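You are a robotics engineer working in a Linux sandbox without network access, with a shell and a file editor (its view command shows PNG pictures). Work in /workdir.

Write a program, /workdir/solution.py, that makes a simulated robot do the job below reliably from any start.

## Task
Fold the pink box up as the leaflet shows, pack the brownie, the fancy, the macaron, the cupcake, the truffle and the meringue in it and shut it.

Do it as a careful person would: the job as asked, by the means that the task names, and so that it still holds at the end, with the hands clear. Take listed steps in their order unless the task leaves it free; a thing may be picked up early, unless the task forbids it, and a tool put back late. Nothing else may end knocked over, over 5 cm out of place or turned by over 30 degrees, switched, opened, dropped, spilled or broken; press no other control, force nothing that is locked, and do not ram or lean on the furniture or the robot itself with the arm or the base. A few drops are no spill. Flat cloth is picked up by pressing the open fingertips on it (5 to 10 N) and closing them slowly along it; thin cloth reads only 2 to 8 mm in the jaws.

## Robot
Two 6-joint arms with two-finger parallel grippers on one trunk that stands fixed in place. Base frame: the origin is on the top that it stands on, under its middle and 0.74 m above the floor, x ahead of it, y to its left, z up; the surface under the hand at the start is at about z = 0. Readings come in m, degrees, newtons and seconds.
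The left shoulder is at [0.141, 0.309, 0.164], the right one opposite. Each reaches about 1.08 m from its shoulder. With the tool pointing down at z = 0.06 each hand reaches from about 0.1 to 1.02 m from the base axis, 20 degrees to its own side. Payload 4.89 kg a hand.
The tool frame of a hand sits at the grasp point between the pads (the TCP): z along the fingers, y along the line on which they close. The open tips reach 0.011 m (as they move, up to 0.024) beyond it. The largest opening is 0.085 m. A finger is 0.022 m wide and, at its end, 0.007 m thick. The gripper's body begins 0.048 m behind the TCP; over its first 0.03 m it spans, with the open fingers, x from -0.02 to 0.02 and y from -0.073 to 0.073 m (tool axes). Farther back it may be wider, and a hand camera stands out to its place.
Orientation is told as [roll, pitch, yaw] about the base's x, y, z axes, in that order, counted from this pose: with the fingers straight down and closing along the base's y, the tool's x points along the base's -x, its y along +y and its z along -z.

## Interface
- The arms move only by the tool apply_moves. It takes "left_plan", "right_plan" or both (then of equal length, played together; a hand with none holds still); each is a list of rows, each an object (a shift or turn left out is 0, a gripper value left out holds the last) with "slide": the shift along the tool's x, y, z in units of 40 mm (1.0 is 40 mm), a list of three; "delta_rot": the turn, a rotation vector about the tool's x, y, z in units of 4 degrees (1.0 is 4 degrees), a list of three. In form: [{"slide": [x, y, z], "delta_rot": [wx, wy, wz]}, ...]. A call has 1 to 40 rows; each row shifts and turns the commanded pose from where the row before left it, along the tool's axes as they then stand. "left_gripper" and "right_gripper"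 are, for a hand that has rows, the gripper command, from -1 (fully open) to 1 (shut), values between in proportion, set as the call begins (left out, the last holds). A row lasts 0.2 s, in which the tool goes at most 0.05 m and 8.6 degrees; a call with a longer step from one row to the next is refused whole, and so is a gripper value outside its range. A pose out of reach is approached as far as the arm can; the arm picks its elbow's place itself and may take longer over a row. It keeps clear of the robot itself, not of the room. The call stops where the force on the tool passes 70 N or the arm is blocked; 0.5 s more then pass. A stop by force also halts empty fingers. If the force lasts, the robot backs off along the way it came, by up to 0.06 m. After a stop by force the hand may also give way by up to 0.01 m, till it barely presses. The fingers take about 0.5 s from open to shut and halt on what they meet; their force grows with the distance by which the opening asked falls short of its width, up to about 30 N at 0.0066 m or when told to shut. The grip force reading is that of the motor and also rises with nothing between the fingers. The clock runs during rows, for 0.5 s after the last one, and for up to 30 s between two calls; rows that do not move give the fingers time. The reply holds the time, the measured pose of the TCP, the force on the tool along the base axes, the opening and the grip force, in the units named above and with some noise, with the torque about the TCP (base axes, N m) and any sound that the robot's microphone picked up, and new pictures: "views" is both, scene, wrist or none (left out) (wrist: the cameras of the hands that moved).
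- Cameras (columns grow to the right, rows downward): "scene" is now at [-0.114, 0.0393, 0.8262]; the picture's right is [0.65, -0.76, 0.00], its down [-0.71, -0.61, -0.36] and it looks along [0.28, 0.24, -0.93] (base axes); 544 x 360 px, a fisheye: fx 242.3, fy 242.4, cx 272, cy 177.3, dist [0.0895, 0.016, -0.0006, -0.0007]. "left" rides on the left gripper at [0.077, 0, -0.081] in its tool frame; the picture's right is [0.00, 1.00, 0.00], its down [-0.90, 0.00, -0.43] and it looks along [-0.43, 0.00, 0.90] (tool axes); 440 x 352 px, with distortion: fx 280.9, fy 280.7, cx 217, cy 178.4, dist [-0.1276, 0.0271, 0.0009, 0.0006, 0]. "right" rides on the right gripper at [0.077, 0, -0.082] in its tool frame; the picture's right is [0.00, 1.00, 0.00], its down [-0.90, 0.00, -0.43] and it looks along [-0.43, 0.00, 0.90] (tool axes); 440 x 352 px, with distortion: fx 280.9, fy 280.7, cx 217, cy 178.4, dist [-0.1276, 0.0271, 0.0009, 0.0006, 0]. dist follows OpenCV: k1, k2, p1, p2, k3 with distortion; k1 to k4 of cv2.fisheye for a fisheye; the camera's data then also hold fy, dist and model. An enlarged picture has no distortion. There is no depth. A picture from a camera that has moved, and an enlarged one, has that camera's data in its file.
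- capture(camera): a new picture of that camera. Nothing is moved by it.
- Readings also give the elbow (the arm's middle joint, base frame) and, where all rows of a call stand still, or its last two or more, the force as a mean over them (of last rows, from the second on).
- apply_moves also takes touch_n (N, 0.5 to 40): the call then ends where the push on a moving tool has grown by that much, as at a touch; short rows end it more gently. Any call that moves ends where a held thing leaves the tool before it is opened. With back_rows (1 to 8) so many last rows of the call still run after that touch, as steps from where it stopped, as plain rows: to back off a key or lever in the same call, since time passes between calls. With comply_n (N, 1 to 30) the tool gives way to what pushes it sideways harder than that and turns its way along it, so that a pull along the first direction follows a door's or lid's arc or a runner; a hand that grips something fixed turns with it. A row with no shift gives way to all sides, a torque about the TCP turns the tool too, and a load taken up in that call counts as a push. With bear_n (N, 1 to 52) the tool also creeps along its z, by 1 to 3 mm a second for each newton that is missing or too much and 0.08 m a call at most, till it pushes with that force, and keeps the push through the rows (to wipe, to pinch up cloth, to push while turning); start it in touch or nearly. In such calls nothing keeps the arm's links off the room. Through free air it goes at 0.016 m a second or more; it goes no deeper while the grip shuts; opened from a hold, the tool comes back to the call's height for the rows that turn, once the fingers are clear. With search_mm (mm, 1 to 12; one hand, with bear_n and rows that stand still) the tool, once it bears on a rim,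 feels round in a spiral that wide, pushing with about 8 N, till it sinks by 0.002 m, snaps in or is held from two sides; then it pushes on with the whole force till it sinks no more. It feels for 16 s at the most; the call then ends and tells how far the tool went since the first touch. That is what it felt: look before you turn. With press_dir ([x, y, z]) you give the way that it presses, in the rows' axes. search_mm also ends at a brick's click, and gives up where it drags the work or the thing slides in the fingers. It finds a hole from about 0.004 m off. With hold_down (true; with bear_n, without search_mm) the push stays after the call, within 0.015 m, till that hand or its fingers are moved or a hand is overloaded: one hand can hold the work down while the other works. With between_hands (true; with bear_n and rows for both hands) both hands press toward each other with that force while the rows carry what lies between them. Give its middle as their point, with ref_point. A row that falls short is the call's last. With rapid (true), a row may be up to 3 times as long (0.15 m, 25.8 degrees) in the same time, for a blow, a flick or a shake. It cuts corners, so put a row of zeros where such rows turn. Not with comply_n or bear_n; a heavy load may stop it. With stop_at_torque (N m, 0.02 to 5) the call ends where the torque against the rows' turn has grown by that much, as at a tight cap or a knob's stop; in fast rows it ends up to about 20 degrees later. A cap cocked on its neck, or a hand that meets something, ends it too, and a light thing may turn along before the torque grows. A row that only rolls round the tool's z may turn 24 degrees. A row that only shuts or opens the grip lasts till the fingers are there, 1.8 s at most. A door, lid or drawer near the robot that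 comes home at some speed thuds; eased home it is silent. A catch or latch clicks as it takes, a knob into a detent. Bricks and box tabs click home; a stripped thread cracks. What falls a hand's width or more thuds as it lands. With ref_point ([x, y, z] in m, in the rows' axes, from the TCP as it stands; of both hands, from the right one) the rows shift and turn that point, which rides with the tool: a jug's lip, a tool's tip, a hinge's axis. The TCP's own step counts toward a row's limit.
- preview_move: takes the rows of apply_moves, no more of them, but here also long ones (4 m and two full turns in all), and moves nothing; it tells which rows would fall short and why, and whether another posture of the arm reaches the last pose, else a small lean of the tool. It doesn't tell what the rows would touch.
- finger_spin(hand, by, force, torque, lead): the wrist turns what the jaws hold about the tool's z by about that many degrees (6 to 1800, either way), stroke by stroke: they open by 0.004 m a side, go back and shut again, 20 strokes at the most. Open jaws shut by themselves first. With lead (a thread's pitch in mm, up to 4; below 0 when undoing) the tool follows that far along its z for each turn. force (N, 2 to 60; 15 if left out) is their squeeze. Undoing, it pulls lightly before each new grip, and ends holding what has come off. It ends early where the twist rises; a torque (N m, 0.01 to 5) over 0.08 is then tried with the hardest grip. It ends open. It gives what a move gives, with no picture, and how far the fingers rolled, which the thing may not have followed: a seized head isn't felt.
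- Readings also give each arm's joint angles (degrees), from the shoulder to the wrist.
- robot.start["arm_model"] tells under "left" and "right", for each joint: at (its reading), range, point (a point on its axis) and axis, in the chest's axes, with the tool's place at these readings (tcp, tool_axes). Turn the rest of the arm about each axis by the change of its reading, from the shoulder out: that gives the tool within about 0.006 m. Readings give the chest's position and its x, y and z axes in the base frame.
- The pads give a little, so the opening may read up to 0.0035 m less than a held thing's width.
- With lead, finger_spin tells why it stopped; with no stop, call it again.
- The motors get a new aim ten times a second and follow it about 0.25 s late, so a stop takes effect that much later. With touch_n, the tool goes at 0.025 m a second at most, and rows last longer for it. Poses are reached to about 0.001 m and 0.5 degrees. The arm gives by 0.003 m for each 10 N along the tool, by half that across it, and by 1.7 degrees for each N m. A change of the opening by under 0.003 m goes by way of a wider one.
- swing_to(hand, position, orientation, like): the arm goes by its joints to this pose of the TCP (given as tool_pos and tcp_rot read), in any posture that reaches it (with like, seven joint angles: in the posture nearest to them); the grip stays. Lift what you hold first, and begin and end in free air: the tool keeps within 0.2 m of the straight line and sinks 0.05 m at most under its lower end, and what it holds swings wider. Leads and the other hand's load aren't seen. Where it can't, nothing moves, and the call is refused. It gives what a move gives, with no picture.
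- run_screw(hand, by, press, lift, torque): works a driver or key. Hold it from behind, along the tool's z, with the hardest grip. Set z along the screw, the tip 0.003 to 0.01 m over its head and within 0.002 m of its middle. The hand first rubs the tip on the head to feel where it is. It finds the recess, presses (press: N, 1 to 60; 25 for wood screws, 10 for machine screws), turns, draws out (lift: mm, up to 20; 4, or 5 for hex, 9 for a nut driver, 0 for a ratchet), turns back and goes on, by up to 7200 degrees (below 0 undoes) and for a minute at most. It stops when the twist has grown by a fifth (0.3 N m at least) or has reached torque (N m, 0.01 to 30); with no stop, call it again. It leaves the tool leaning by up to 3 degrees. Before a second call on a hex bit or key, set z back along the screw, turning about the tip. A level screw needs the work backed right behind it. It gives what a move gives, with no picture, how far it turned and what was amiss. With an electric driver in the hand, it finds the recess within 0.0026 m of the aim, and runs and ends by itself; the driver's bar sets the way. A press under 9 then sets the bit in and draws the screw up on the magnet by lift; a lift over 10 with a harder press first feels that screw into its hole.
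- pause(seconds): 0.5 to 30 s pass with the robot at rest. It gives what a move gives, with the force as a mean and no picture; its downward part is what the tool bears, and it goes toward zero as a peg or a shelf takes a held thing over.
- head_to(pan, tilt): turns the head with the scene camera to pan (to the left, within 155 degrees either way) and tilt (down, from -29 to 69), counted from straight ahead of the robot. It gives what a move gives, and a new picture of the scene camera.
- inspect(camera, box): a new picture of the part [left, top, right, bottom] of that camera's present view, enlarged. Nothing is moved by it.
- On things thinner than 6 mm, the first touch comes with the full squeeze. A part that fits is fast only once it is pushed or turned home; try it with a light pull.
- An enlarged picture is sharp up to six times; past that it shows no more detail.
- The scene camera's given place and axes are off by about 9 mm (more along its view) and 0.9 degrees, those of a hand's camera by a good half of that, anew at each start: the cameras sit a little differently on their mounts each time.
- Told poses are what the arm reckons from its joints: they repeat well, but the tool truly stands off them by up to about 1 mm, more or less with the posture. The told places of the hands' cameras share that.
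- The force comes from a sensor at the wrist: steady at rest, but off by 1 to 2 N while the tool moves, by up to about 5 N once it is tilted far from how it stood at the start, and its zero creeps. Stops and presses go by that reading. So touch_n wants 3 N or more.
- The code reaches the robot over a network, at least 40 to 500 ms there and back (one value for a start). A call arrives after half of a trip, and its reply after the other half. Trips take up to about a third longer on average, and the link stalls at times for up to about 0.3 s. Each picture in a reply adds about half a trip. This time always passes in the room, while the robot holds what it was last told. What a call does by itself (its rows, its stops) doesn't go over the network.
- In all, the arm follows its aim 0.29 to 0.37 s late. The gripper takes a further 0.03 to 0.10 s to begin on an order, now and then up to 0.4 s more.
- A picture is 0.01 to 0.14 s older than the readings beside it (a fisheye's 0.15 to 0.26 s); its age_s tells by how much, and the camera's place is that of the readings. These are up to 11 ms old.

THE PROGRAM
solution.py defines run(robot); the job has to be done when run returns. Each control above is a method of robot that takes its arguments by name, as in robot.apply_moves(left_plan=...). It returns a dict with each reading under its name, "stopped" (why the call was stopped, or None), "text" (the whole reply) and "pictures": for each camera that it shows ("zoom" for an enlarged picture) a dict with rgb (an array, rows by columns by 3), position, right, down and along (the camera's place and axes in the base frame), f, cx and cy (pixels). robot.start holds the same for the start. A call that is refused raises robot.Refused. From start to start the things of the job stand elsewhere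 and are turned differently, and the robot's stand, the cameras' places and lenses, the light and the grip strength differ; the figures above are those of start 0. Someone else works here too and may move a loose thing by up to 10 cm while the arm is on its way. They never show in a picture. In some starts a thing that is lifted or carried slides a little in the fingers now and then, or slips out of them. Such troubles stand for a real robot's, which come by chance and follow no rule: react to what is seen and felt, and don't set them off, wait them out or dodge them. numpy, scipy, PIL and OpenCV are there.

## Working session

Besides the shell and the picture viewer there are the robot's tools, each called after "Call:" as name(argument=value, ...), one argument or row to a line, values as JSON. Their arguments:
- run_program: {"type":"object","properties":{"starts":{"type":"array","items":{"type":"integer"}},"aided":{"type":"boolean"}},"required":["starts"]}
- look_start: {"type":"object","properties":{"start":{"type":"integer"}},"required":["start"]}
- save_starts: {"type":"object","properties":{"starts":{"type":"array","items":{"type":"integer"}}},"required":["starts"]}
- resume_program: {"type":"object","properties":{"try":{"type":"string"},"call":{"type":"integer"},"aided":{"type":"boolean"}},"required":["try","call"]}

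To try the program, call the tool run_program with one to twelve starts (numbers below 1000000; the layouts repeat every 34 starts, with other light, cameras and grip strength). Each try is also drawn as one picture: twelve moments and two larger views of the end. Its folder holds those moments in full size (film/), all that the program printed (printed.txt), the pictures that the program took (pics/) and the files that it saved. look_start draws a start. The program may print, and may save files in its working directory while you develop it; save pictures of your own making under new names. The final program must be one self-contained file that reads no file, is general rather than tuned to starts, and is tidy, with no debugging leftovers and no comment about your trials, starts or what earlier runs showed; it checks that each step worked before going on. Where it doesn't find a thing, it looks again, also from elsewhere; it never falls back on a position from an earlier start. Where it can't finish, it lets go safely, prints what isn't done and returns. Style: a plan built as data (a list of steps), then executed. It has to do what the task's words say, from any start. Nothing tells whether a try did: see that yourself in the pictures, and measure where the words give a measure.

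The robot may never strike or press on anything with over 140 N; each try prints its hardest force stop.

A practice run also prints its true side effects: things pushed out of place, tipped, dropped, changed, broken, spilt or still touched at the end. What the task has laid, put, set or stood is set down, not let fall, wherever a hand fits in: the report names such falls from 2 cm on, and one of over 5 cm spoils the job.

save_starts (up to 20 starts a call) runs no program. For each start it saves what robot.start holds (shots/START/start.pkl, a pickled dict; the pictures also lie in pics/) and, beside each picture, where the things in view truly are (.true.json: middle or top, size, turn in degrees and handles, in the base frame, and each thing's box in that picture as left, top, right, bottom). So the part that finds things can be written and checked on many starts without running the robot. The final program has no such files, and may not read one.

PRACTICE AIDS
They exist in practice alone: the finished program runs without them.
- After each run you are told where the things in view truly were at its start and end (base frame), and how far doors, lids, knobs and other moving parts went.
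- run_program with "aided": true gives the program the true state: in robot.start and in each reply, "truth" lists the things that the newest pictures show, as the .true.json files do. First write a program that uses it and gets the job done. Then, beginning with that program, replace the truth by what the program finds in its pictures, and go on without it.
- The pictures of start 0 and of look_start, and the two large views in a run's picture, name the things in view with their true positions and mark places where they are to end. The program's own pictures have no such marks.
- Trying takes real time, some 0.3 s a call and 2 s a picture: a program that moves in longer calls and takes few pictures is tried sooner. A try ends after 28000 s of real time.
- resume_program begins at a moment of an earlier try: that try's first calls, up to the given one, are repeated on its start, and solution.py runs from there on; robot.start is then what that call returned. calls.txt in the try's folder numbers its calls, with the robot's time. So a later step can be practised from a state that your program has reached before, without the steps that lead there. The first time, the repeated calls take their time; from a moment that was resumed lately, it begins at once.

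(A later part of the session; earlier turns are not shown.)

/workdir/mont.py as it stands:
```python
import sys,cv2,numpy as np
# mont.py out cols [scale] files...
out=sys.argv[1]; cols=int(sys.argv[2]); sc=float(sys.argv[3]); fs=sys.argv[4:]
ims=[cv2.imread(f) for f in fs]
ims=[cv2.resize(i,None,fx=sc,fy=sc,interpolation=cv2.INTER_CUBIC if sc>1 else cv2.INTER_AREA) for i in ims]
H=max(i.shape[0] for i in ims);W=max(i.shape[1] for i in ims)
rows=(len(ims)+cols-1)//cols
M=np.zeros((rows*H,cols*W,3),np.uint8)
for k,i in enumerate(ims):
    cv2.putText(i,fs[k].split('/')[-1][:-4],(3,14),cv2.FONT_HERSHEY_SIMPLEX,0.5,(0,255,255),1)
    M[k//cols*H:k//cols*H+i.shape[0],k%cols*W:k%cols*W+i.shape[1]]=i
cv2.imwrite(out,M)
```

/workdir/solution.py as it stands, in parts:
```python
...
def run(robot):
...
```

```bash
cd /workdir && ls && cat tmp/endcheck.py && python3 tmp/endcheck.py 090 && md5sum solution.py && wc -l solution.py
```

```text
__pycache__
aid.py
arm.py
cam.py
dev.py
dry.sh
e1.py
e10.py
e11.py
e12.py
e13.py
e14.py
e15.py
e16.py
e17.py
e18.py
e19.py
e2.py
e20.py
e21.py
e22.py
e23.py
e24.py
e25.py
e3.py
e4.py
e5.py
e6.py
e7.py
e8.py
e9.py
ed.py
exp_common.py
kin.py
lib0.py
load.py
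log.py
looks.py
mk.sh
mont.py
opt.py
pics
pr.sh
q10.py
res.py
runs
search.py
shots
solution.py
src
start0
sur.py
tmp
import json,glob,sys,numpy as np,cv2
tiles=[]
for r in sorted(glob.glob(f'runs/{sys.argv[1]}_start*')):
    Z=sorted(glob.glob(r+'/pics/*_zoom.json'),key=lambda f:int(f.split('/')[-1].split('_')[0])); pair=[]
    for f in Z[-2:]:
        d=json.load(open(f)); im=cv2.imread(f[:-4]+'png')
        g=np.stack(np.meshgrid(np.linspace(-65,-325,250),np.linspace(225,-5,220)),-1); P=np.dstack([g[...,1],g[...,0],np.full(g.shape[:2],30)])/1000-d['position']
        L=P@np.transpose([d['right'],d['down'],d['along']]); pair.append(cv2.remap(im,np.float32(L[...,:2]/L[...,2:]*d['f']+(d['cx'],d['cy'])),None,1))
    F=sorted(glob.glob(r+'/pics/*_left.json'),key=lambda f:int(f.split('/')[-1].split('_')[0]))
    a=cv2.resize(cv2.imread(F[-2][:-4]+'png'),(275,220)); cv2.putText(a,r[-3:],(3,16),0,.6,(0,255,255),2); tiles.append(np.hstack([a,pair[1]]))
cv2.imwrite('tmp/m.png',np.vstack([np.hstack(tiles[i:i+3]) for i in range(0,12,3)]))
fe3cea63a9c0a16bde96484704f43c0d  solution.py
1770 solution.py
```

View /workdir/tmp/m.png

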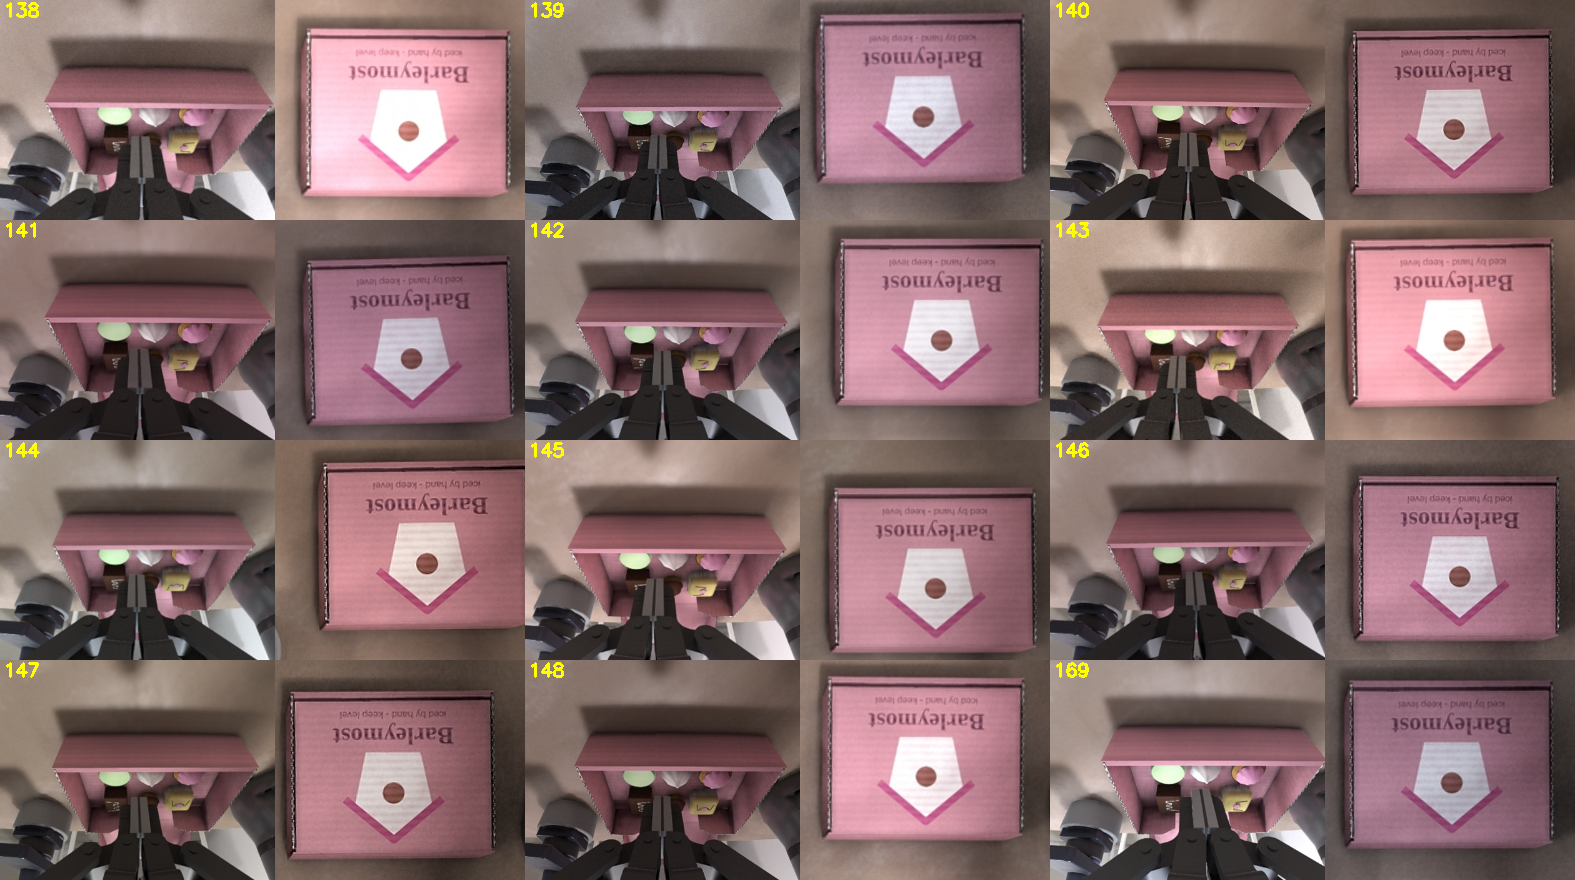

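Call:
run_program(
  starts=[149,150,151,152,153,154,155,157,158,159,160,161],
)

```text
start 149: the program ran to its end; ended at 1262 s after 825 calls; force stops 0; side effects: none; picture: runs/091_start149/film.png
truly, at the start (base frame, m): pink box middle [0.126, -0.188, 0.001], turned 175.0 degrees; brownie middle [0.107, 0.155, 0.011], turned 66.0 degrees; pink box inside top [0.126, -0.189, 0.002], turned 175.0 degrees; fancy middle [0.317, 0.209, 0.012], turned 62.0 degrees; macaron middle [0.28, -0.005, 0.012], turned 11.0 degrees; cupcake middle [0.541, 0.238, 0.018], turned -91.0 degrees; truffle middle [0.434, 0.228, 0.013], turned -178.0 degrees; meringue middle [0.221, 0.064, 0.016], turned 4.0 degrees; leaflet middle [0.471, -0.105, 0.133], turned -89.0 degrees; plug middle [0.25, 0.34, 0.014], turned -168.0 degrees; pink box left front ear middle [0.262, -0.094, 0.001], turned to -0.0 degrees (shut 90.0, open 0.0); pink box left side middle [0.252, -0.2, 0.001], turned to 0.0 degrees (shut 90.0, open 0.0)
truly, at the end (base frame, m): pink box middle [0.108, -0.194, 0.001], turned 90.0 degrees; plug middle [0.25, 0.34, 0.014], turned -168.0 degrees; pink box left back ear middle [0.03, -0.267, 0.027], turned to 89.5 degrees (shut 90.0, open 0.0); pink box back wall middle [0.027, -0.194, 0.027], turned to 87.7 degrees (shut 90.0, open 0.0); pink box right back ear middle [0.031, -0.12, 0.027], turned to 89.5 degrees (shut 90.0, open 0.0); pink box lid middle [0.102, -0.194, 0.053], turned to 92.0 degrees (shut 90.0, open 0.0); pink box left lid wing middle [0.106, -0.291, 0.033], turned to 92.5 degrees (shut 90.0, open 0.0)
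truly, parts that move: pink box left front ear turns from 90 (shut) to 0 (open) degrees: -0 at the start, -78 to 158.4 on the way, 90 at the end; pink box left side turns from 90 (shut) to 0 (open) degrees: 0 at the start, 0 to 163.5 on the way, 90.3 at the end; pink box right back ear turns from 90 (shut) to 0 (open) degrees: 0 at the start, -80.9 to 158.5 on the way, 89.5 at the end; pink box right side turns from 90 (shut) to 0 (open) degrees: 0 at the start, 0 to 163.7 on the way, 89.3 at the end; pink box right lid wing turns from 90 (shut) to 0 (open) degrees: 0 at the start, 0 to 161.2 on the way, 93.8 at the end; pink box right front ear turns from 90 (shut) to 0 (open) degrees: -0 at the start, -78.8 to 157.5 on the way, 89.6 at the end; pink box wall top turns from 90 (shut) to 0 (open) degrees: -0 at the start, -0.6 to 102.1 on the way, 88.2 at the end; pink box inner wall turns from 90 (shut) to 0 (open) degrees: -0 at the start, -0 to 104.3 on the way, 91 at the end
The box is folded, packed and shut.

start 150: the program ran to its end; ended at 1134 s after 837 calls; force stops 0; side effects: none; picture: runs/091_start150/film.png
truly, at the start (base frame, m): pink box middle [0.166, -0.167, 0.001], turned -154.0 degrees; brownie middle [0.2, 0.338, 0.011], turned -78.0 degrees; pink box inside top [0.167, -0.168, 0.002], turned -154.0 degrees; fancy middle [0.173, 0.207, 0.012], turned 169.0 degrees; macaron middle [0.282, 0.255, 0.012], turned 49.0 degrees; cupcake middle [0.504, 0.483, 0.018], turned 63.0 degrees; truffle middle [0.499, 0.313, 0.013], turned -87.0 degrees; meringue middle [0.416, 0.355, 0.016], turned 91.0 degrees; leaflet middle [0.467, -0.015, 0.133], turned -78.0 degrees; pink box left side middle [0.281, -0.111, 0.001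], turned to 0.0 degrees (shut 90.0, open 0.0); pink box left front ear middle [0.234, -0.016, 0.001], turned to -0.0 degrees (shut 90.0, open 0.0); pink box left back ear middle [0.326, -0.206, 0.001], turned to 0.0 degrees (shut 90.0, open 0.0)
truly, at the end (base frame, m): pink box middle [0.11, -0.194, 0.001], turned 90.0 degrees; plug middle [0.25, 0.44, 0.014], turned -168.0 degrees; pink box back wall middle [0.029, -0.194, 0.027], turned to 87.7 degrees (shut 90.0, open 0.0); pink box right back ear middle [0.032, -0.121, 0.027], turned to 89.5 degrees (shut 90.0, open 0.0); leaflet middle [0.467, -0.015, 0.133], turned -78.0 degrees; pink box lid middle [0.104, -0.194, 0.053], turned to 92.5 degrees (shut 90.0, open 0.0); pink box left lid wing middle [0.108, -0.29, 0.032], turned to 93.2 degrees (shut 90.0, open 0.0)
truly, parts that move: pink box left side turns from 90 (shut) to 0 (open) degrees: 0 at the start, 0 to 163 on the way, 90.1 at the end; pink box left front ear turns from 90 (shut) to 0 (open) degrees: -0 at the start, -76.7 to 158 on the way, 90.1 at the end; pink box left back ear turns from 90 (shut) to 0 (open) degrees: 0 at the start, -78.4 to 158.6 on the way, 89.5 at the end; pink box right front ear turns from 90 (shut) to 0 (open) degrees: -0 at the start, -79.2 to 157.7 on the way, 89.6 at the end; pink box right side turns from 90 (shut) to 0 (open) degrees: 0 at the start, 0 to 163.9 on the way, 90 at the end; pink box wall top turns from 90 (shut) to 0 (open) degrees: -0 at the start, -0.3 to 97.1 on the way, 89.2 at the end; pink box front wall turns from 90 (shut) to 0 (open) degrees: -0 at the start, -1.7 to 90.5 on the way, 89.5 at the end; pink box inner wall turns from 90 (shut) to 0 (open) degrees: -0 at the start, -0 to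 104 on the way, 90 at the end
The box is folded, packed and shut.

start 151: the program ran to its end; ended at 1063 s after 790 calls; force stops 0; side effects: none; picture: runs/091_start151/film.png
truly, at the start (base frame, m): pink box middle [0.071, -0.24, 0.001], turned 153.0 degrees; brownie middle [0.475, 0.238, 0.011], turned -169.0 degrees; pink box inside top [0.07, -0.241, 0.002], turned 153.0 degrees; fancy middle [0.262, 0.043, 0.012], turned -6.0 degrees; macaron middle [0.503, 0.089, 0.012], turned -130.0 degrees; cupcake middle [0.393, 0.085, 0.018], turned -173.0 degrees; truffle middle [0.489, 0.313, 0.013], turned -67.0 degrees; meringue middle [0.38, 0.281, 0.016], turned 59.0 degrees; leaflet middle [0.479, -0.192, 0.133], turned -86.0 degrees; plug middle [0.25, 0.34, 0.014], turned -168.0 degrees
truly, at the end (base frame, m): plug middle [0.25, 0.34, 0.014], turned -168.0 degrees; pink box back wall middle [0.03, -0.196, 0.027], turned to 87.7 degrees (shut 90.0, open 0.0); pink box right back ear middle [0.032, -0.123, 0.027], turned to 89.5 degrees (shut 90.0, open 0.0); pink box lid middle [0.105, -0.195, 0.053], turned to 92.5 degrees (shut 90.0, open 0.0); pink box left lid wing middle [0.109, -0.292, 0.032], turned to 92.7 degrees (shut 90.0, open 0.0)
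truly, parts that move: pink box right back ear turns from 90 (shut) to 0 (open) degrees: 0 at the start, -78.7 to 158.1 on the way, 89.5 at the end; pink box right lid wing turns from 90 (shut) to 0 (open) degrees: 0 at the start, 0 to 160.8 on the way, 93.4 at the end; pink box right side turns from 90 (shut) to 0 (open) degrees: 0 at the start, 0 to 163.1 on the way, 90.1 at the end; pink box lid turns from 90 (shut) to 0 (open) degrees: -0 at the start, -0 to 92.5 on the way, 92.5 at the end; pink box back wall turns from 90 (shut) to 0 (open) degrees: -0 at the start, -0.5 to 90.5 on the way, 87.7 at the end; pink box right front ear turns from 90 (shut) to 0 (open) degrees: -0 at the start, -77.1 to 157.7 on the way, 89.6 at the end; pink box lid flap turns from 90 (shut) to 0 (open) degrees: 0 at the start, 0 to 111.8 on the way, 87.4 at the end; pink box left front ear turns from 90 (shut) to 0 (open) degrees: -0 at the start, -75.4 to 158.3 on the way, 90.1 at the end
The box is folded, packed and shut.

start 152: the program ran to its end; ended at 1125 s after 794 calls; force stops 0; side effects: none; picture: runs/091_start152/film.png
truly, at the start (base frame, m): pink box middle [0.115, -0.203, 0.001], turned -179.0 degrees; brownie middle [0.006, 0.131, 0.011], turned -55.0 degrees; pink box inside top [0.115, -0.204, 0.002], turned -179.0 degrees; fancy middle [0.291, 0.13, 0.012], turned -135.0 degrees; macaron middle [0.092, 0.115, 0.012], turned -159.0 degrees; cupcake middle [0.411, 0.205, 0.018], turned -35.0 degrees; truffle middle [0.35, 0.31, 0.013], turned 168.0 degrees; meringue middle [0.369, 0.395, 0.016], turned 109.0 degrees; leaflet middle [0.49, -0.153, 0.133], turned -97.0 degrees; pink box left front ear middle [0.239, -0.094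, 0.001], turned to -0.0 degrees (shut 90.0, open 0.0); plug middle [0.25, 0.34, 0.014], turned -168.0 degrees; pink box left side middle [0.242, -0.2, 0.001], turned to 0.0 degrees (shut 90.0, open 0.0)
truly, at the end (base frame, m): pink box middle [0.11, -0.196, 0.001], turned 90.0 degrees; plug middle [0.25, 0.34, 0.014], turned -168.0 degrees; pink box left back ear middle [0.032, -0.269, 0.027], turned to 89.5 degrees (shut 90.0, open 0.0); pink box back wall middle [0.029, -0.196, 0.027], turned to 87.7 degrees (shut 90.0, open 0.0); pink box right back ear middle [0.032, -0.122, 0.027], turned to 89.5 degrees (shut 90.0, open 0.0); pink box lid middle [0.104, -0.196, 0.053], turned to 92.6 degrees (shut 90.0, open 0.0); pink box left lid wing middle [0.108, -0.292, 0.032], turned to 91.8 degrees (shut 90.0, open 0.0)
truly, parts that move: pink box left front ear turns from 90 (shut) to 0 (open) degrees: -0 at the start, -77.8 to 158.5 on the way, 90.2 at the end; pink box left side turns from 90 (shut) to 0 (open) degrees: 0 at the start, 0 to 163.4 on the way, 89.4 at the end; pink box right side turns from 90 (shut) to 0 (open) degrees: 0 at the start, 0 to 163.6 on the way, 89.5 at the end; pink box right front ear turns from 90 (shut) to 0 (open) degrees: -0 at the start, -78.4 to 158.2 on the way, 89.6 at the end; pink box right back ear turns from 90 (shut) to 0 (open) degrees: 0 at the start, -80.3 to 157.9 on the way, 89.5 at the end; pink box right lid wing turns from 90 (shut) to 0 (open) degrees: 0 at the start, 0 to 161.7 on the way, 94 at the end; pink box inner wall turns from 90 (shut) to 0 (open) degrees: -0 at the start, -0 to 103.1 on the way, 90.7 at the end; pink box wall top turns from 90 (shut) to 0 (open) degrees: -0 at the start, -0.1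 to 102 on the way, 88.5 at the end
The box is folded, packed and shut.

start 153: the program ran to its end; ended at 1013 s after 835 calls; force stops 0; side effects: none; picture: runs/091_start153/film.png
truly, at the start (base frame, m): pink box middle [0.047, -0.198, 0.001], turned -170.0 degrees; brownie middle [0.112, 0.292, 0.011], turned -141.0 degrees; pink box inside top [0.047, -0.199, 0.002], turned -170.0 degrees; fancy middle [0.076, 0.146, 0.012], turned -1.0 degrees; macaron middle [0.23, 0.102, 0.012], turned -159.0 degrees; cupcake middle [0.393, 0.055, 0.018], turned 63.0 degrees; truffle middle [0.285, 0.284, 0.013], turned 160.0 degrees; meringue middle [0.515, 0.313, 0.016], turned -124.0 degrees; leaflet middle [0.41, -0.248, 0.133], turned -92.0 degrees; pink box left front ear middle [0.155, -0.072, 0.001], turned to -0.0 degrees (shut 90.0, open 0.0); pink box left side middle [0.173, -0.177, 0.001], turned to 0.0 degrees (shut 90.0, open 0.0)
truly, at the end (base frame, m): plug middle [0.25, 0.39, 0.014], turned -168.0 degrees; pink box left back ear middle [0.028, -0.27, 0.027], turned to 89.5 degrees (shut 90.0, open 0.0); pink box back wall middle [0.025, -0.197, 0.027], turned to 87.7 degrees (shut 90.0, open 0.0); pink box right back ear middle [0.028, -0.124, 0.027], turned to 89.5 degrees (shut 90.0, open 0.0); pink box lid middle [0.1, -0.197, 0.053], turned to 92.4 degrees (shut 90.0, open 0.0); pink box left lid wing middle [0.104, -0.294, 0.032], turned to 91.6 degrees (shut 90.0, open 0.0); pink box left side middle [0.106, -0.298, 0.027], turned to 90.2 degrees (shut 90.0, open 0.0)
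truly, parts that move: pink box left front ear turns from 90 (shut) to 0 (open) degrees: -0 at the start, -75.1 to 157.3 on the way, 90.1 at the end; pink box left side turns from 90 (shut) to 0 (open) degrees: 0 at the start, 0 to 162.5 on the way, 90.2 at the end; pink box right side turns from 90 (shut) to 0 (open) degrees: 0 at the start, 0 to 162.8 on the way, 90 at the end; pink box right back ear turns from 90 (shut) to 0 (open) degrees: 0 at the start, -77.7 to 158.6 on the way, 89.5 at the end; pink box right front ear turns from 90 (shut) to 0 (open) degrees: -0 at the start, -76.3 to 157.6 on the way, 89.6 at the end; pink box back wall turns from 90 (shut) to 0 (open) degrees: -0 at the start, -0.3 to 90.5 on the way, 87.7 at the end; pink box front wall turns from 90 (shut) to 0 (open) degrees: -0 at the start, -2.4 to 90.5 on the way, 89.5 at the end; pink box wall top turns from 90 (shut) to 0 (open) degrees: -0 at the start, -0 to 101.5 on the way, 88.3 at the end
The box is folded, packed and shut.

start 154: the program ran to its end; ended at 1134 s after 795 calls; force stops 0; side effects: none; picture: runs/091_start154/film.png
truly, at the start (base frame, m): pink box middle [0.092, -0.182, 0.001], turned -172.0 degrees; brownie middle [0.228, 0.225, 0.011], turned 176.0 degrees; pink box inside top [0.093, -0.183, 0.002], turned -172.0 degrees; fancy middle [0.067, 0.112, 0.012], turned 93.0 degrees; macaron middle [0.28, 0.151, 0.012], turned -132.0 degrees; cupcake middle [0.401, 0.09, 0.018], turned -172.0 degrees; truffle middle [0.423, 0.311, 0.013], turned 19.0 degrees; meringue middle [0.359, 0.429, 0.016], turned -18.0 degrees; leaflet middle [0.446, -0.232, 0.133], turned -83.0 degrees
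truly, at the end (base frame, m): plug middle [0.25, 0.34, 0.014], turned -168.0 degrees; pink box back wall middle [0.027, -0.194, 0.027], turned to 87.8 degrees (shut 90.0, open 0.0); pink box right back ear middle [0.03, -0.121, 0.027], turned to 89.5 degrees (shut 90.0, open 0.0); pink box lid middle [0.102, -0.194, 0.052], turned to 93.2 degrees (shut 90.0, open 0.0); pink box left lid wing middle [0.106, -0.291, 0.031], turned to 91.5 degrees (shut 90.0, open 0.0)
truly, parts that move: pink box right side turns from 90 (shut) to 0 (open) degrees: 0 at the start, 0 to 163.2 on the way, 89.9 at the end; pink box right back ear turns from 90 (shut) to 0 (open) degrees: 0 at the start, -79 to 158.2 on the way, 89.5 at the end; pink box right front ear turns from 90 (shut) to 0 (open) degrees: -0 at the start, -77.3 to 157.6 on the way, 89.6 at the end; pink box right lid wing turns from 90 (shut) to 0 (open) degrees: 0 at the start, 0 to 159.4 on the way, 92.7 at the end; pink box left front ear turns from 90 (shut) to 0 (open) degrees: -0 at the start, -77.1 to 158.7 on the way, 90.1 at the end; pink box wall top turns from 90 (shut) to 0 (open) degrees: -0 at the start, -0 to 100.4 on the way, 89.5 at the end; pink box front wall turns from 90 (shut) to 0 (open) degrees: -0 at the start, -4.1 to 90.5 on the way, 89.5 at the end; pink box inner wall turns from 90 (shut) to 0 (open) degrees: -0 at the start, -0 to 97.1 on the way, 89.7 at the end
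The box is folded, packed and shut.

start 155: the program ran to its end; ended at 1009 s after 800 calls; force stops 0; side effects: none; picture: runs/091_start155/film.png
truly, at the start (base frame, m): pink box middle [0.073, -0.235, 0.001], turned -154.0 degrees; brownie middle [0.272, 0.103, 0.011], turned -54.0 degrees; pink box inside top [0.073, -0.236, 0.002], turned -154.0 degrees; fancy middle [0.051, 0.225, 0.012], turned -180.0 degrees; macaron middle [0.099, 0.142, 0.012], turned -76.0 degrees; cupcake middle [0.214, 0.18, 0.018], turned 18.0 degrees; truffle middle [0.497, 0.503, 0.013], turned 118.0 degrees; meringue middle [0.413, 0.346, 0.016], turned 14.0 degrees; plug middle [0.2, 0.39, 0.014], turned -168.0 degrees; leaflet middle [0.426, -0.245, 0.133], turned -84.0 degrees; pink box left front ear middle [0.139, -0.083, 0.001], turned to -0.0 degrees (shut 90.0, open 0.0)
truly, at the end (base frame, m): plug middle [0.2, 0.39, 0.014], turned -168.0 degrees; pink box left back ear middle [0.031, -0.269, 0.027], turned to 89.5 degrees (shut 90.0, open 0.0); pink box back wall middle [0.028, -0.196, 0.027], turned to 87.7 degrees (shut 90.0, open 0.0); pink box right back ear middle [0.032, -0.123, 0.027], turned to 89.5 degrees (shut 90.0, open 0.0); pink box lid middle [0.104, -0.196, 0.052], turned to 92.7 degrees (shut 90.0, open 0.0); pink box left lid wing middle [0.107, -0.293, 0.032], turned to 91.8 degrees (shut 90.0, open 0.0)
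truly, parts that move: pink box left front ear turns from 90 (shut) to 0 (open) degrees: -0 at the start, -77.6 to 158.4 on the way, 90.5 at the end; pink box right front ear turns from 90 (shut) to 0 (open) degrees: -0 at the start, -78 to 157.5 on the way, 89.6 at the end; pink box right side turns from 90 (shut) to 0 (open) degrees: 0 at the start, 0 to 163.4 on the way, 90.2 at the end; pink box front wall turns from 90 (shut) to 0 (open) degrees: -0 at the start, -2.7 to 90.5 on the way, 89.5 at the end; pink box wall top turns from 90 (shut) to 0 (open) degrees: -0 at the start, -0.7 to 101.9 on the way, 89 at the end; pink box inner wall turns from 90 (shut) to 0 (open) degrees: -0 at the start, -0 to 102.9 on the way, 90.2 at the end; pink box right back ear turns from 90 (shut) to 0 (open) degrees: 0 at the start, -79.8 to 158.1 on the way, 89.5 at the end; pink box left side turns from 90 (shut) to 0 (open) degrees: 0 at the start, 0 to 163.4 on the way, 90 at the end
The box is folded, packed and shut.

start 157: the program ran to its end; ended at 1286 s after 852 calls; force stops 0; side effects: none; picture: runs/091_start157/film.png
truly, at the start (base frame, m): pink box middle [-0.002, -0.228, 0.001], turned -174.0 degrees; brownie middle [0.45, 0.124, 0.011], turned 27.0 degrees; pink box inside top [-0.002, -0.229, 0.002], turned -174.0 degrees; fancy middle [0.04, 0.242, 0.012], turned 103.0 degrees; macaron middle [0.142, 0.049, 0.012], turned -10.0 degrees; cupcake middle [0.356, 0.277, 0.018], turned -115.0 degrees; truffle middle [0.342, 0.37, 0.013], turned -51.0 degrees; meringue middle [0.416, 0.349, 0.016], turned -134.0 degrees; leaflet middle [0.463, -0.289, 0.133], turned -80.0 degrees
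truly, at the end (base frame, m): plug middle [0.2, 0.34, 0.014], turned -168.0 degrees; pink box left back ear middle [0.032, -0.266, 0.027], turned to 90.0 degrees (shut 90.0, open 0.0); pink box back wall middle [0.029, -0.193, 0.027], turned to 87.8 degrees (shut 90.0, open 0.0); pink box right back ear middle [0.032, -0.12, 0.027], turned to 90.1 degrees (shut 90.0, open 0.0); pink box lid middle [0.104, -0.193, 0.052], turned to 92.8 degrees (shut 90.0, open 0.0); pink box left lid wing middle [0.107, -0.29, 0.032], turned to 92.8 degrees (shut 90.0, open 0.0)
truly, parts that move: pink box right side turns from 90 (shut) to 0 (open) degrees: 0 at the start, 0 to 163.5 on the way, 90.3 at the end; pink box right back ear turns from 90 (shut) to 0 (open) degrees: 0 at the start, -79.9 to 158.6 on the way, 90.1 at the end; pink box right front ear turns from 90 (shut) to 0 (open) degrees: -0 at the start, -78.1 to 158.1 on the way, 89.6 at the end; pink box right lid wing turns from 90 (shut) to 0 (open) degrees: 0 at the start, 0 to 161.5 on the way, 94 at the end; pink box back wall turns from 90 (shut) to 0 (open) degrees: -0 at the start, -0.5 to 90.5 on the way, 87.8 at the end; pink box front wall turns from 90 (shut) to 0 (open) degrees: -0 at the start, -1 to 90.5 on the way, 89.5 at the end; pink box wall top turns from 90 (shut) to 0 (open) degrees: -0 at the start, -0.6 to 102 on the way, 88.8 at the end; pink box inner wall turns from 90 (shut) to 0 (open) degrees: -0 at the start, -0 to 105.1 on the way, 90.4 at the end
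The box is folded, packed and shut.

start 158: the program ran to its end; ended at 1206 s after 804 calls; force stops 0; side effects: none; picture: runs/091_start158/film.png
truly, at the start (base frame, m): pink box middle [0.169, -0.246, 0.001], turned 169.0 degrees; brownie middle [0.429, 0.138, 0.011], turned 128.0 degrees; pink box inside top [0.169, -0.248, 0.002], turned 169.0 degrees; fancy middle [0.238, 0.053, 0.012], turned -110.0 degrees; macaron middle [0.266, 0.125, 0.012], turned 164.0 degrees; cupcake middle [0.322, 0.02, 0.018], turned -16.0 degrees; truffle middle [0.462, 0.258, 0.013], turned -1.0 degrees; meringue middle [0.278, 0.218, 0.016], turned -57.0 degrees; leaflet middle [0.457, -0.342, 0.133], turned -88.0 degrees; pink box left side middle [0.294, -0.27, 0.001], turned to 0.0 degrees (shut 90.0, open 0.0); pink box left front ear middle [0.314, -0.165, 0.001], turned to -0.0 degrees (shut 90.0, open 0.0); pink box left back ear middle [0.275, -0.373, 0.001], turned to 0.0 degrees (shut 90.0, open 0.0); plug middle [0.25, 0.34, 0.014], turned -168.0 degrees
truly, at the end (base frame, m): pink box middle [0.109, -0.195, 0.001], turned 90.0 degrees; plug middle [0.25, 0.34, 0.014], turned -168.0 degrees; pink box left back ear middle [0.032, -0.269, 0.027], turned to 90.2 degrees (shut 90.0, open 0.0); pink box back wall middle [0.029, -0.195, 0.027], turned to 87.8 degrees (shut 90.0, open 0.0); pink box right back ear middle [0.032, -0.122, 0.027], turned to 90.2 degrees (shut 90.0, open 0.0); pink box lid middle [0.104, -0.195, 0.052], turned to 92.7 degrees (shut 90.0, open 0.0); pink box left lid wing middle [0.107, -0.292, 0.032], turned to 92.3 degrees (shut 90.0, open 0.0)
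truly, parts that move: pink box left side turns from 90 (shut) to 0 (open) degrees: 0 at the start, 0 to 163.5 on the way, 89.3 at the end; pink box left front ear turns from 90 (shut) to 0 (open) degrees: -0 at the start, -78.1 to 157.7 on the way, 90.1 at the end; pink box left back ear turns from 90 (shut) to 0 (open) degrees: 0 at the start, -80.1 to 158.5 on the way, 90.2 at the end; pink box right back ear turns from 90 (shut) to 0 (open) degrees: 0 at the start, -79.1 to 158.4 on the way, 90.2 at the end; pink box right side turns from 90 (shut) to 0 (open) degrees: 0 at the start, 0 to 163.2 on the way, 89.3 at the end; pink box right lid wing turns from 90 (shut) to 0 (open) degrees: 0 at the start, 0 to 160.5 on the way, 93.3 at the end; pink box wall top turns from 90 (shut) to 0 (open) degrees: -0 at the start, -0.6 to 102.1 on the way, 90.9 at the end; pink box inner wall turns from 90 (shut) to 0 (open) degrees: -0 at the start, -0 to 96.8 on the way, 88.4 at the end
The box is folded, packed and shut.

start 159: the program ran to its end; ended at 1067 s after 860 calls; force stops 0; side effects: none; picture: runs/091_start159/film.png
truly, at the start (base frame, m): pink box middle [0.052, -0.246, 0.001], turned -171.0 degrees; brownie middle [0.205, 0.153, 0.011], turned -51.0 degrees; pink box inside top [0.052, -0.247, 0.002], turned -171.0 degrees; fancy middle [0.022, 0.091, 0.012], turned -20.0 degrees; macaron middle [0.274, -0.084, 0.012], turned -129.0 degrees; cupcake middle [0.455, 0.114, 0.018], turned -35.0 degrees; truffle middle [0.223, 0.239, 0.013], turned 149.0 degrees; meringue middle [0.429, 0.324, 0.016], turned 45.0 degrees; leaflet middle [0.477, -0.302, 0.133], turned -83.0 degrees; plug middle [0.25, 0.34, 0.014], turned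 -168.0 degrees
truly, at the end (base frame, m): plug middle [0.25, 0.34, 0.014], turned -168.0 degrees; pink box back wall middle [0.028, -0.196, 0.027], turned to 87.7 degrees (shut 90.0, open 0.0); pink box right back ear middle [0.031, -0.123, 0.027], turned to 89.5 degrees (shut 90.0, open 0.0); pink box lid middle [0.103, -0.196, 0.052], turned to 92.7 degrees (shut 90.0, open 0.0); pink box left lid wing middle [0.107, -0.292, 0.032], turned to 93.0 degrees (shut 90.0, open 0.0)
truly, parts that move: pink box right side turns from 90 (shut) to 0 (open) degrees: 0 at the start, 0 to 164.2 on the way, 90.2 at the end; pink box right front ear turns from 90 (shut) to 0 (open) degrees: -0 at the start, -80 to 157.8 on the way, 89.6 at the end; pink box right back ear turns from 90 (shut) to 0 (open) degrees: 0 at the start, -82 to 158.2 on the way, 89.5 at the end; pink box right lid wing turns from 90 (shut) to 0 (open) degrees: 0 at the start, 0 to 160.9 on the way, 92.7 at the end; pink box front wall turns from 90 (shut) to 0 (open) degrees: -0 at the start, -2 to 90.5 on the way, 89.5 at the end; pink box wall top turns from 90 (shut) to 0 (open) degrees: -0 at the start, -0.4 to 101.3 on the way, 89 at the end; pink box inner wall turns from 90 (shut) to 0 (open) degrees: -0 at the start, -0 to 105.6 on the way, 90.2 at the end; pink box back wall turns from 90 (shut) to 0 (open) degrees: -0 at the start, -0.5 to 90.5 on the way, 87.7 at the end
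The box is folded, packed and shut.

start 160: the program ran to its end; ended at 1291 s after 812 calls; force stops 0; side effects: none; picture: runs/091_start160/film.png
truly, at the start (base frame, m): pink box middle [0.058, -0.162, 0.001], turned 177.0 degrees; brownie middle [0.266, 0.258, 0.011], turned -40.0 degrees; pink box inside top [0.058, -0.163, 0.002], turned 177.0 degrees; fancy middle [0.121, 0.258, 0.012], turned 15.0 degrees; macaron middle [0.034, 0.156, 0.012], turned -107.0 degrees; cupcake middle [0.54, 0.26, 0.018], turned -10.0 degrees; truffle middle [0.33, 0.54, 0.013], turned 11.0 degrees; meringue middle [0.328, 0.165, 0.016], turned -11.0 degrees; leaflet middle [0.41, -0.137, 0.133], turned -86.0 degrees; pink box left front ear middle [0.19, -0.062, 0.001], turned to -0.0 degrees (shut 90.0, open 0.0); pink box left side middle [0.185, -0.168, 0.001], turned to 0.0 degrees (shut 90.0, open 0.0)
truly, at the end (base frame, m): plug middle [0.25, 0.44, 0.014], turned -168.0 degrees; pink box back wall middle [0.03, -0.196, 0.027], turned to 87.8 degrees (shut 90.0, open 0.0); pink box right back ear middle [0.032, -0.123, 0.027], turned to 89.5 degrees (shut 90.0, open 0.0); pink box lid middle [0.105, -0.196, 0.051], turned to 93.5 degrees (shut 90.0, open 0.0); pink box left lid wing middle [0.108, -0.292, 0.031], turned to 94.0 degrees (shut 90.0, open 0.0)
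truly, parts that move: pink box left front ear turns from 90 (shut) to 0 (open) degrees: -0 at the start, -76.5 to 158.1 on the way, 90 at the end; pink box left side turns from 90 (shut) to 0 (open) degrees: 0 at the start, 0 to 163 on the way, 90.3 at the end; pink box right back ear turns from 90 (shut) to 0 (open) degrees: 0 at the start, -80.1 to 158.4 on the way, 89.5 at the end; pink box right side turns from 90 (shut) to 0 (open) degrees: 0 at the start, 0 to 163.5 on the way, 90.1 at the end; pink box right lid wing turns from 90 (shut) to 0 (open) degrees: 0 at the start, 0 to 159.1 on the way, 92.4 at the end; pink box back wall turns from 90 (shut) to 0 (open) degrees: -0 at the start, -0.4 to 90.5 on the way, 87.8 at the end; pink box lid turns from 90 (shut) to 0 (open) degrees: 0 at the start, -0.1 to 93.5 on the way, 93.5 at the end; pink box right front ear turns from 90 (shut) to 0 (open) degrees: -0 at the start, -78.2 to 157.9 on the way, 89.6 at the end
Could not pack the brownie: the grip on the brownie does not get firm.
The box is folded, packed and shut.

start 161: the program ran to its end; ended at 952 s after 796 calls; force stops 0; side effects: none; picture: runs/091_start161/film.png
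truly, at the start (base frame, m): pink box middle [0.123, -0.195, 0.001], turned -179.0 degrees; brownie middle [0.15, 0.136, 0.011], turned 82.0 degrees; pink box inside top [0.123, -0.196, 0.002], turned -179.0 degrees; fancy middle [0.083, 0.145, 0.012], turned -126.0 degrees; macaron middle [0.48, 0.012, 0.012], turned 140.0 degrees; cupcake middle [0.45, 0.289, 0.018], turned 4.0 degrees; truffle middle [0.547, 0.232, 0.013], turned 65.0 degrees; meringue middle [0.477, 0.381, 0.016], turned 75.0 degrees; plug middle [0.25, 0.34, 0.014], turned -168.0 degrees; leaflet middle [0.41, -0.31, 0.133], turned -92.0 degrees
truly, at the end (base frame, m): plug middle [0.25, 0.34, 0.014], turned -168.0 degrees; pink box back wall middle [0.03, -0.195, 0.027], turned to 87.7 degrees (shut 90.0, open 0.0); pink box right back ear middle [0.033, -0.122, 0.027], turned to 89.5 degrees (shut 90.0, open 0.0); pink box lid middle [0.105, -0.195, 0.053], turned to 92.5 degrees (shut 90.0, open 0.0); pink box left lid wing middle [0.109, -0.291, 0.032], turned to 93.0 degrees (shut 90.0, open 0.0)
truly, parts that move: pink box right back ear turns from 90 (shut) to 0 (open) degrees: 0 at the start, -81.1 to 158.5 on the way, 89.5 at the end; pink box right side turns from 90 (shut) to 0 (open) degrees: 0 at the start, 0 to 163.8 on the way, 90 at the end; pink box right front ear turns from 90 (shut) to 0 (open) degrees: -0 at the start, -79 to 157.7 on the way, 89.6 at the end; pink box right lid wing turns from 90 (shut) to 0 (open) degrees: 0 at the start, 0 to 161.7 on the way, 93.7 at the end; pink box left front ear turns from 90 (shut) to 0 (open) degrees: -0 at the start, -76.8 to 158.3 on the way, 90.1 at the end; pink box wall top turns from 90 (shut) to 0 (open)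 degrees: -0 at the start, -0.1 to 101.9 on the way, 88.7 at the end; pink box inner wall turns from 90 (shut) to 0 (open) degrees: -0 at the start, -0 to 103.8 on the way, 90.5 at the end; pink box front wall turns from 90 (shut) to 0 (open) degrees: -0 at the start, -2.1 to 90.5 on the way, 89.5 at the end
The box is folded, packed and shut.
```

```bash
cd /workdir && python3 tmp/endcheck.py 091 && cp tmp/m.png tmp/m091.png && python3 - <<'E'
import glob,subprocess
for tag in ('090','091'):
    fs=[]
    for r in sorted(glob.glob(f'runs/{tag}_start*')):
        F=sorted(glob.glob(r+'/pics/*_left.png'),key=lambda f:int(f.split('/')[-1].split('_')[0]))
        fs.append(F[-7])
    subprocess.run(['python3','mont.py',f'tmp/in{tag}.png','6','0.6']+fs)
E
cat runs/091_start160/printed.txt; grep -n "does not get firm" -B45 -A25 solution.py | head -150
```

```text
Could not pack the brownie: the grip on the brownie does not get firm.
The box is folded, packed and shut.
1542-            for slack in (3.2, 0):
1543-                self.arms.set_jaws("left", width + slack)
1544-            if self.arms.grip("left") > (FIRM if widths else LIGHT):
1545-                return True
1546-        return False
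1547-
1548-    def approach(self, name):
1549-        """Brings the open fingers down round a sweet, and starts over if it is moved meanwhile."""
1550-        arms, sweet = self.arms, SWEETS[name]
1551-        for _ in range(5):
1552-            grip = self.best_grip(name)
1553-            spot = first = self.eyes.sweets[name]
1554-            above = raised(self.grasp_pose(grip, spot, grip.yaw), 70)
1555-            arms.travel({**PARKED, "left": above}, {"left": grip.width + 18})
1556-            for slack, height, pace in ((25, sweet.height + 4, 14), (9, 0, 2), (9, None, None)):
1557-                found = self.eyes.see_sweet(name)
1558-                if found is None or max(norm(found[:2] - spot[:2]), abs(twist_between(sweet, found, spot))) > slack:
1559-                    break
1560-                if height is None:
1561-                    return Load(name, grip, arms.aim["left"], np.linalg.inv(arms.aim["left"]) @ on_table(*spot))
1562-                spot = found
1563-                pose = raised(self.grasp_pose(grip, spot, grip.yaw + twist_between(sweet, spot, first)), height)
1564-                across = raised(pose, arms.aim["left"][2, 3] - pose[2, 3])
1565-                arms.move({"left": [(across, 14), (pose, pace), (pose, pace)]}, **({} if height else {"touch_n": 3.5}))
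1566-            self.lift_off("left", max(95 - arms.aim["left"][2, 3], 1))
1567-        raise Trouble(f"the {name} does not stay where it was seen")
1568-
1569-    def pick(self, name):
1570-        """Takes a sweet up with a light grip. One that gives way is taken by its other sides next time."""
1571-        arms, sweet = self.arms, SWEETS[name]
1572-        _, grip, pose, in_hand = load = self.approach(name)
1573-        deeper = 0.6 * max(len(self.gave_way[name]) - 1, 0)
1574-        widths = list(grip.width - sweet.squeezes - deeper * np.linspace(0, 1, len(sweet.squeezes)))
1575-        arms.set_jaws("left", grip.width + 8)
1576-        while self.squeeze(widths):
1577-            arms.move({"left": [(raised(pose, 15), 6)]})
1578-            if arms.grip("left") > EMPTY and self.eyes.holds(name, in_hand, LIKELY):
1579-                self.held = load
1580-                del self.eyes.sweets[name]
1581-                arms.move({"left": [(raised(pose, 58), 20)]})
1582-                return grip
1583-            arms.move({"left": [(raised(pose, 5), 5)]})
1584-            arms.move({"left": rest(raised(pose, 5), 2) + [(pose, 5)]}, {"left": grip.width + 8})
1585-        self.gave_way[name].append(grip.yaw)
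1586-        arms.set_jaws("left", grip.width + 8)
1587:        raise Trouble(f"the grip on the {name} does not get firm")
1588-
1589-    def still_held(self):
1590-        return self.held and (self.eyes.holds(self.held.name, self.held.in_hand, CERTAIN)
1591-                              or self.arms.grip("left") > EMPTY)
1592-
1593-    def put(self, pose):
1594-        """Sets the held sweet down and lets go of it."""
1595-        arms, (name, grip, _, in_hand) = self.arms, self.held
1596-        if not self.still_held():
1597-            raise Trouble(f"the {name} has slipped out of the fingers")
1598-        arms.move({"left": [(raised(pose, 50), 25), (raised(pose, 41), 10)]})
1599-        # Below this height the fingertips would crush a sweet that has just fallen.
1600-        if self.still_held():
1601-            arms.move({"left": [(raised(pose, max(self.eyes.slip - 2, 0)), 4.6)]}, go_on=self.still_held)
1602-        self.held = None
1603-        for slack in (5, 9, 13):
1604-            arms.set_jaws("left", grip.width + slack)
1605-            if arms.grip("left") < EMPTY:
1606-                break
1607-        arms.move({"left": [(raised(pose, 41), 15), (raised(pose, 75), 25)]})
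1608-        spot = self.eyes.sweets[name] = np.append((pose @ in_hand)[:2, 3], 0)
1609-        found = self.eyes.see_sweet(name)
1610-        if found is None or norm(found[:2] - spot[:2]) > 22:
1611-            raise Trouble(f"the {name} is not where it was set down")
1612-
```

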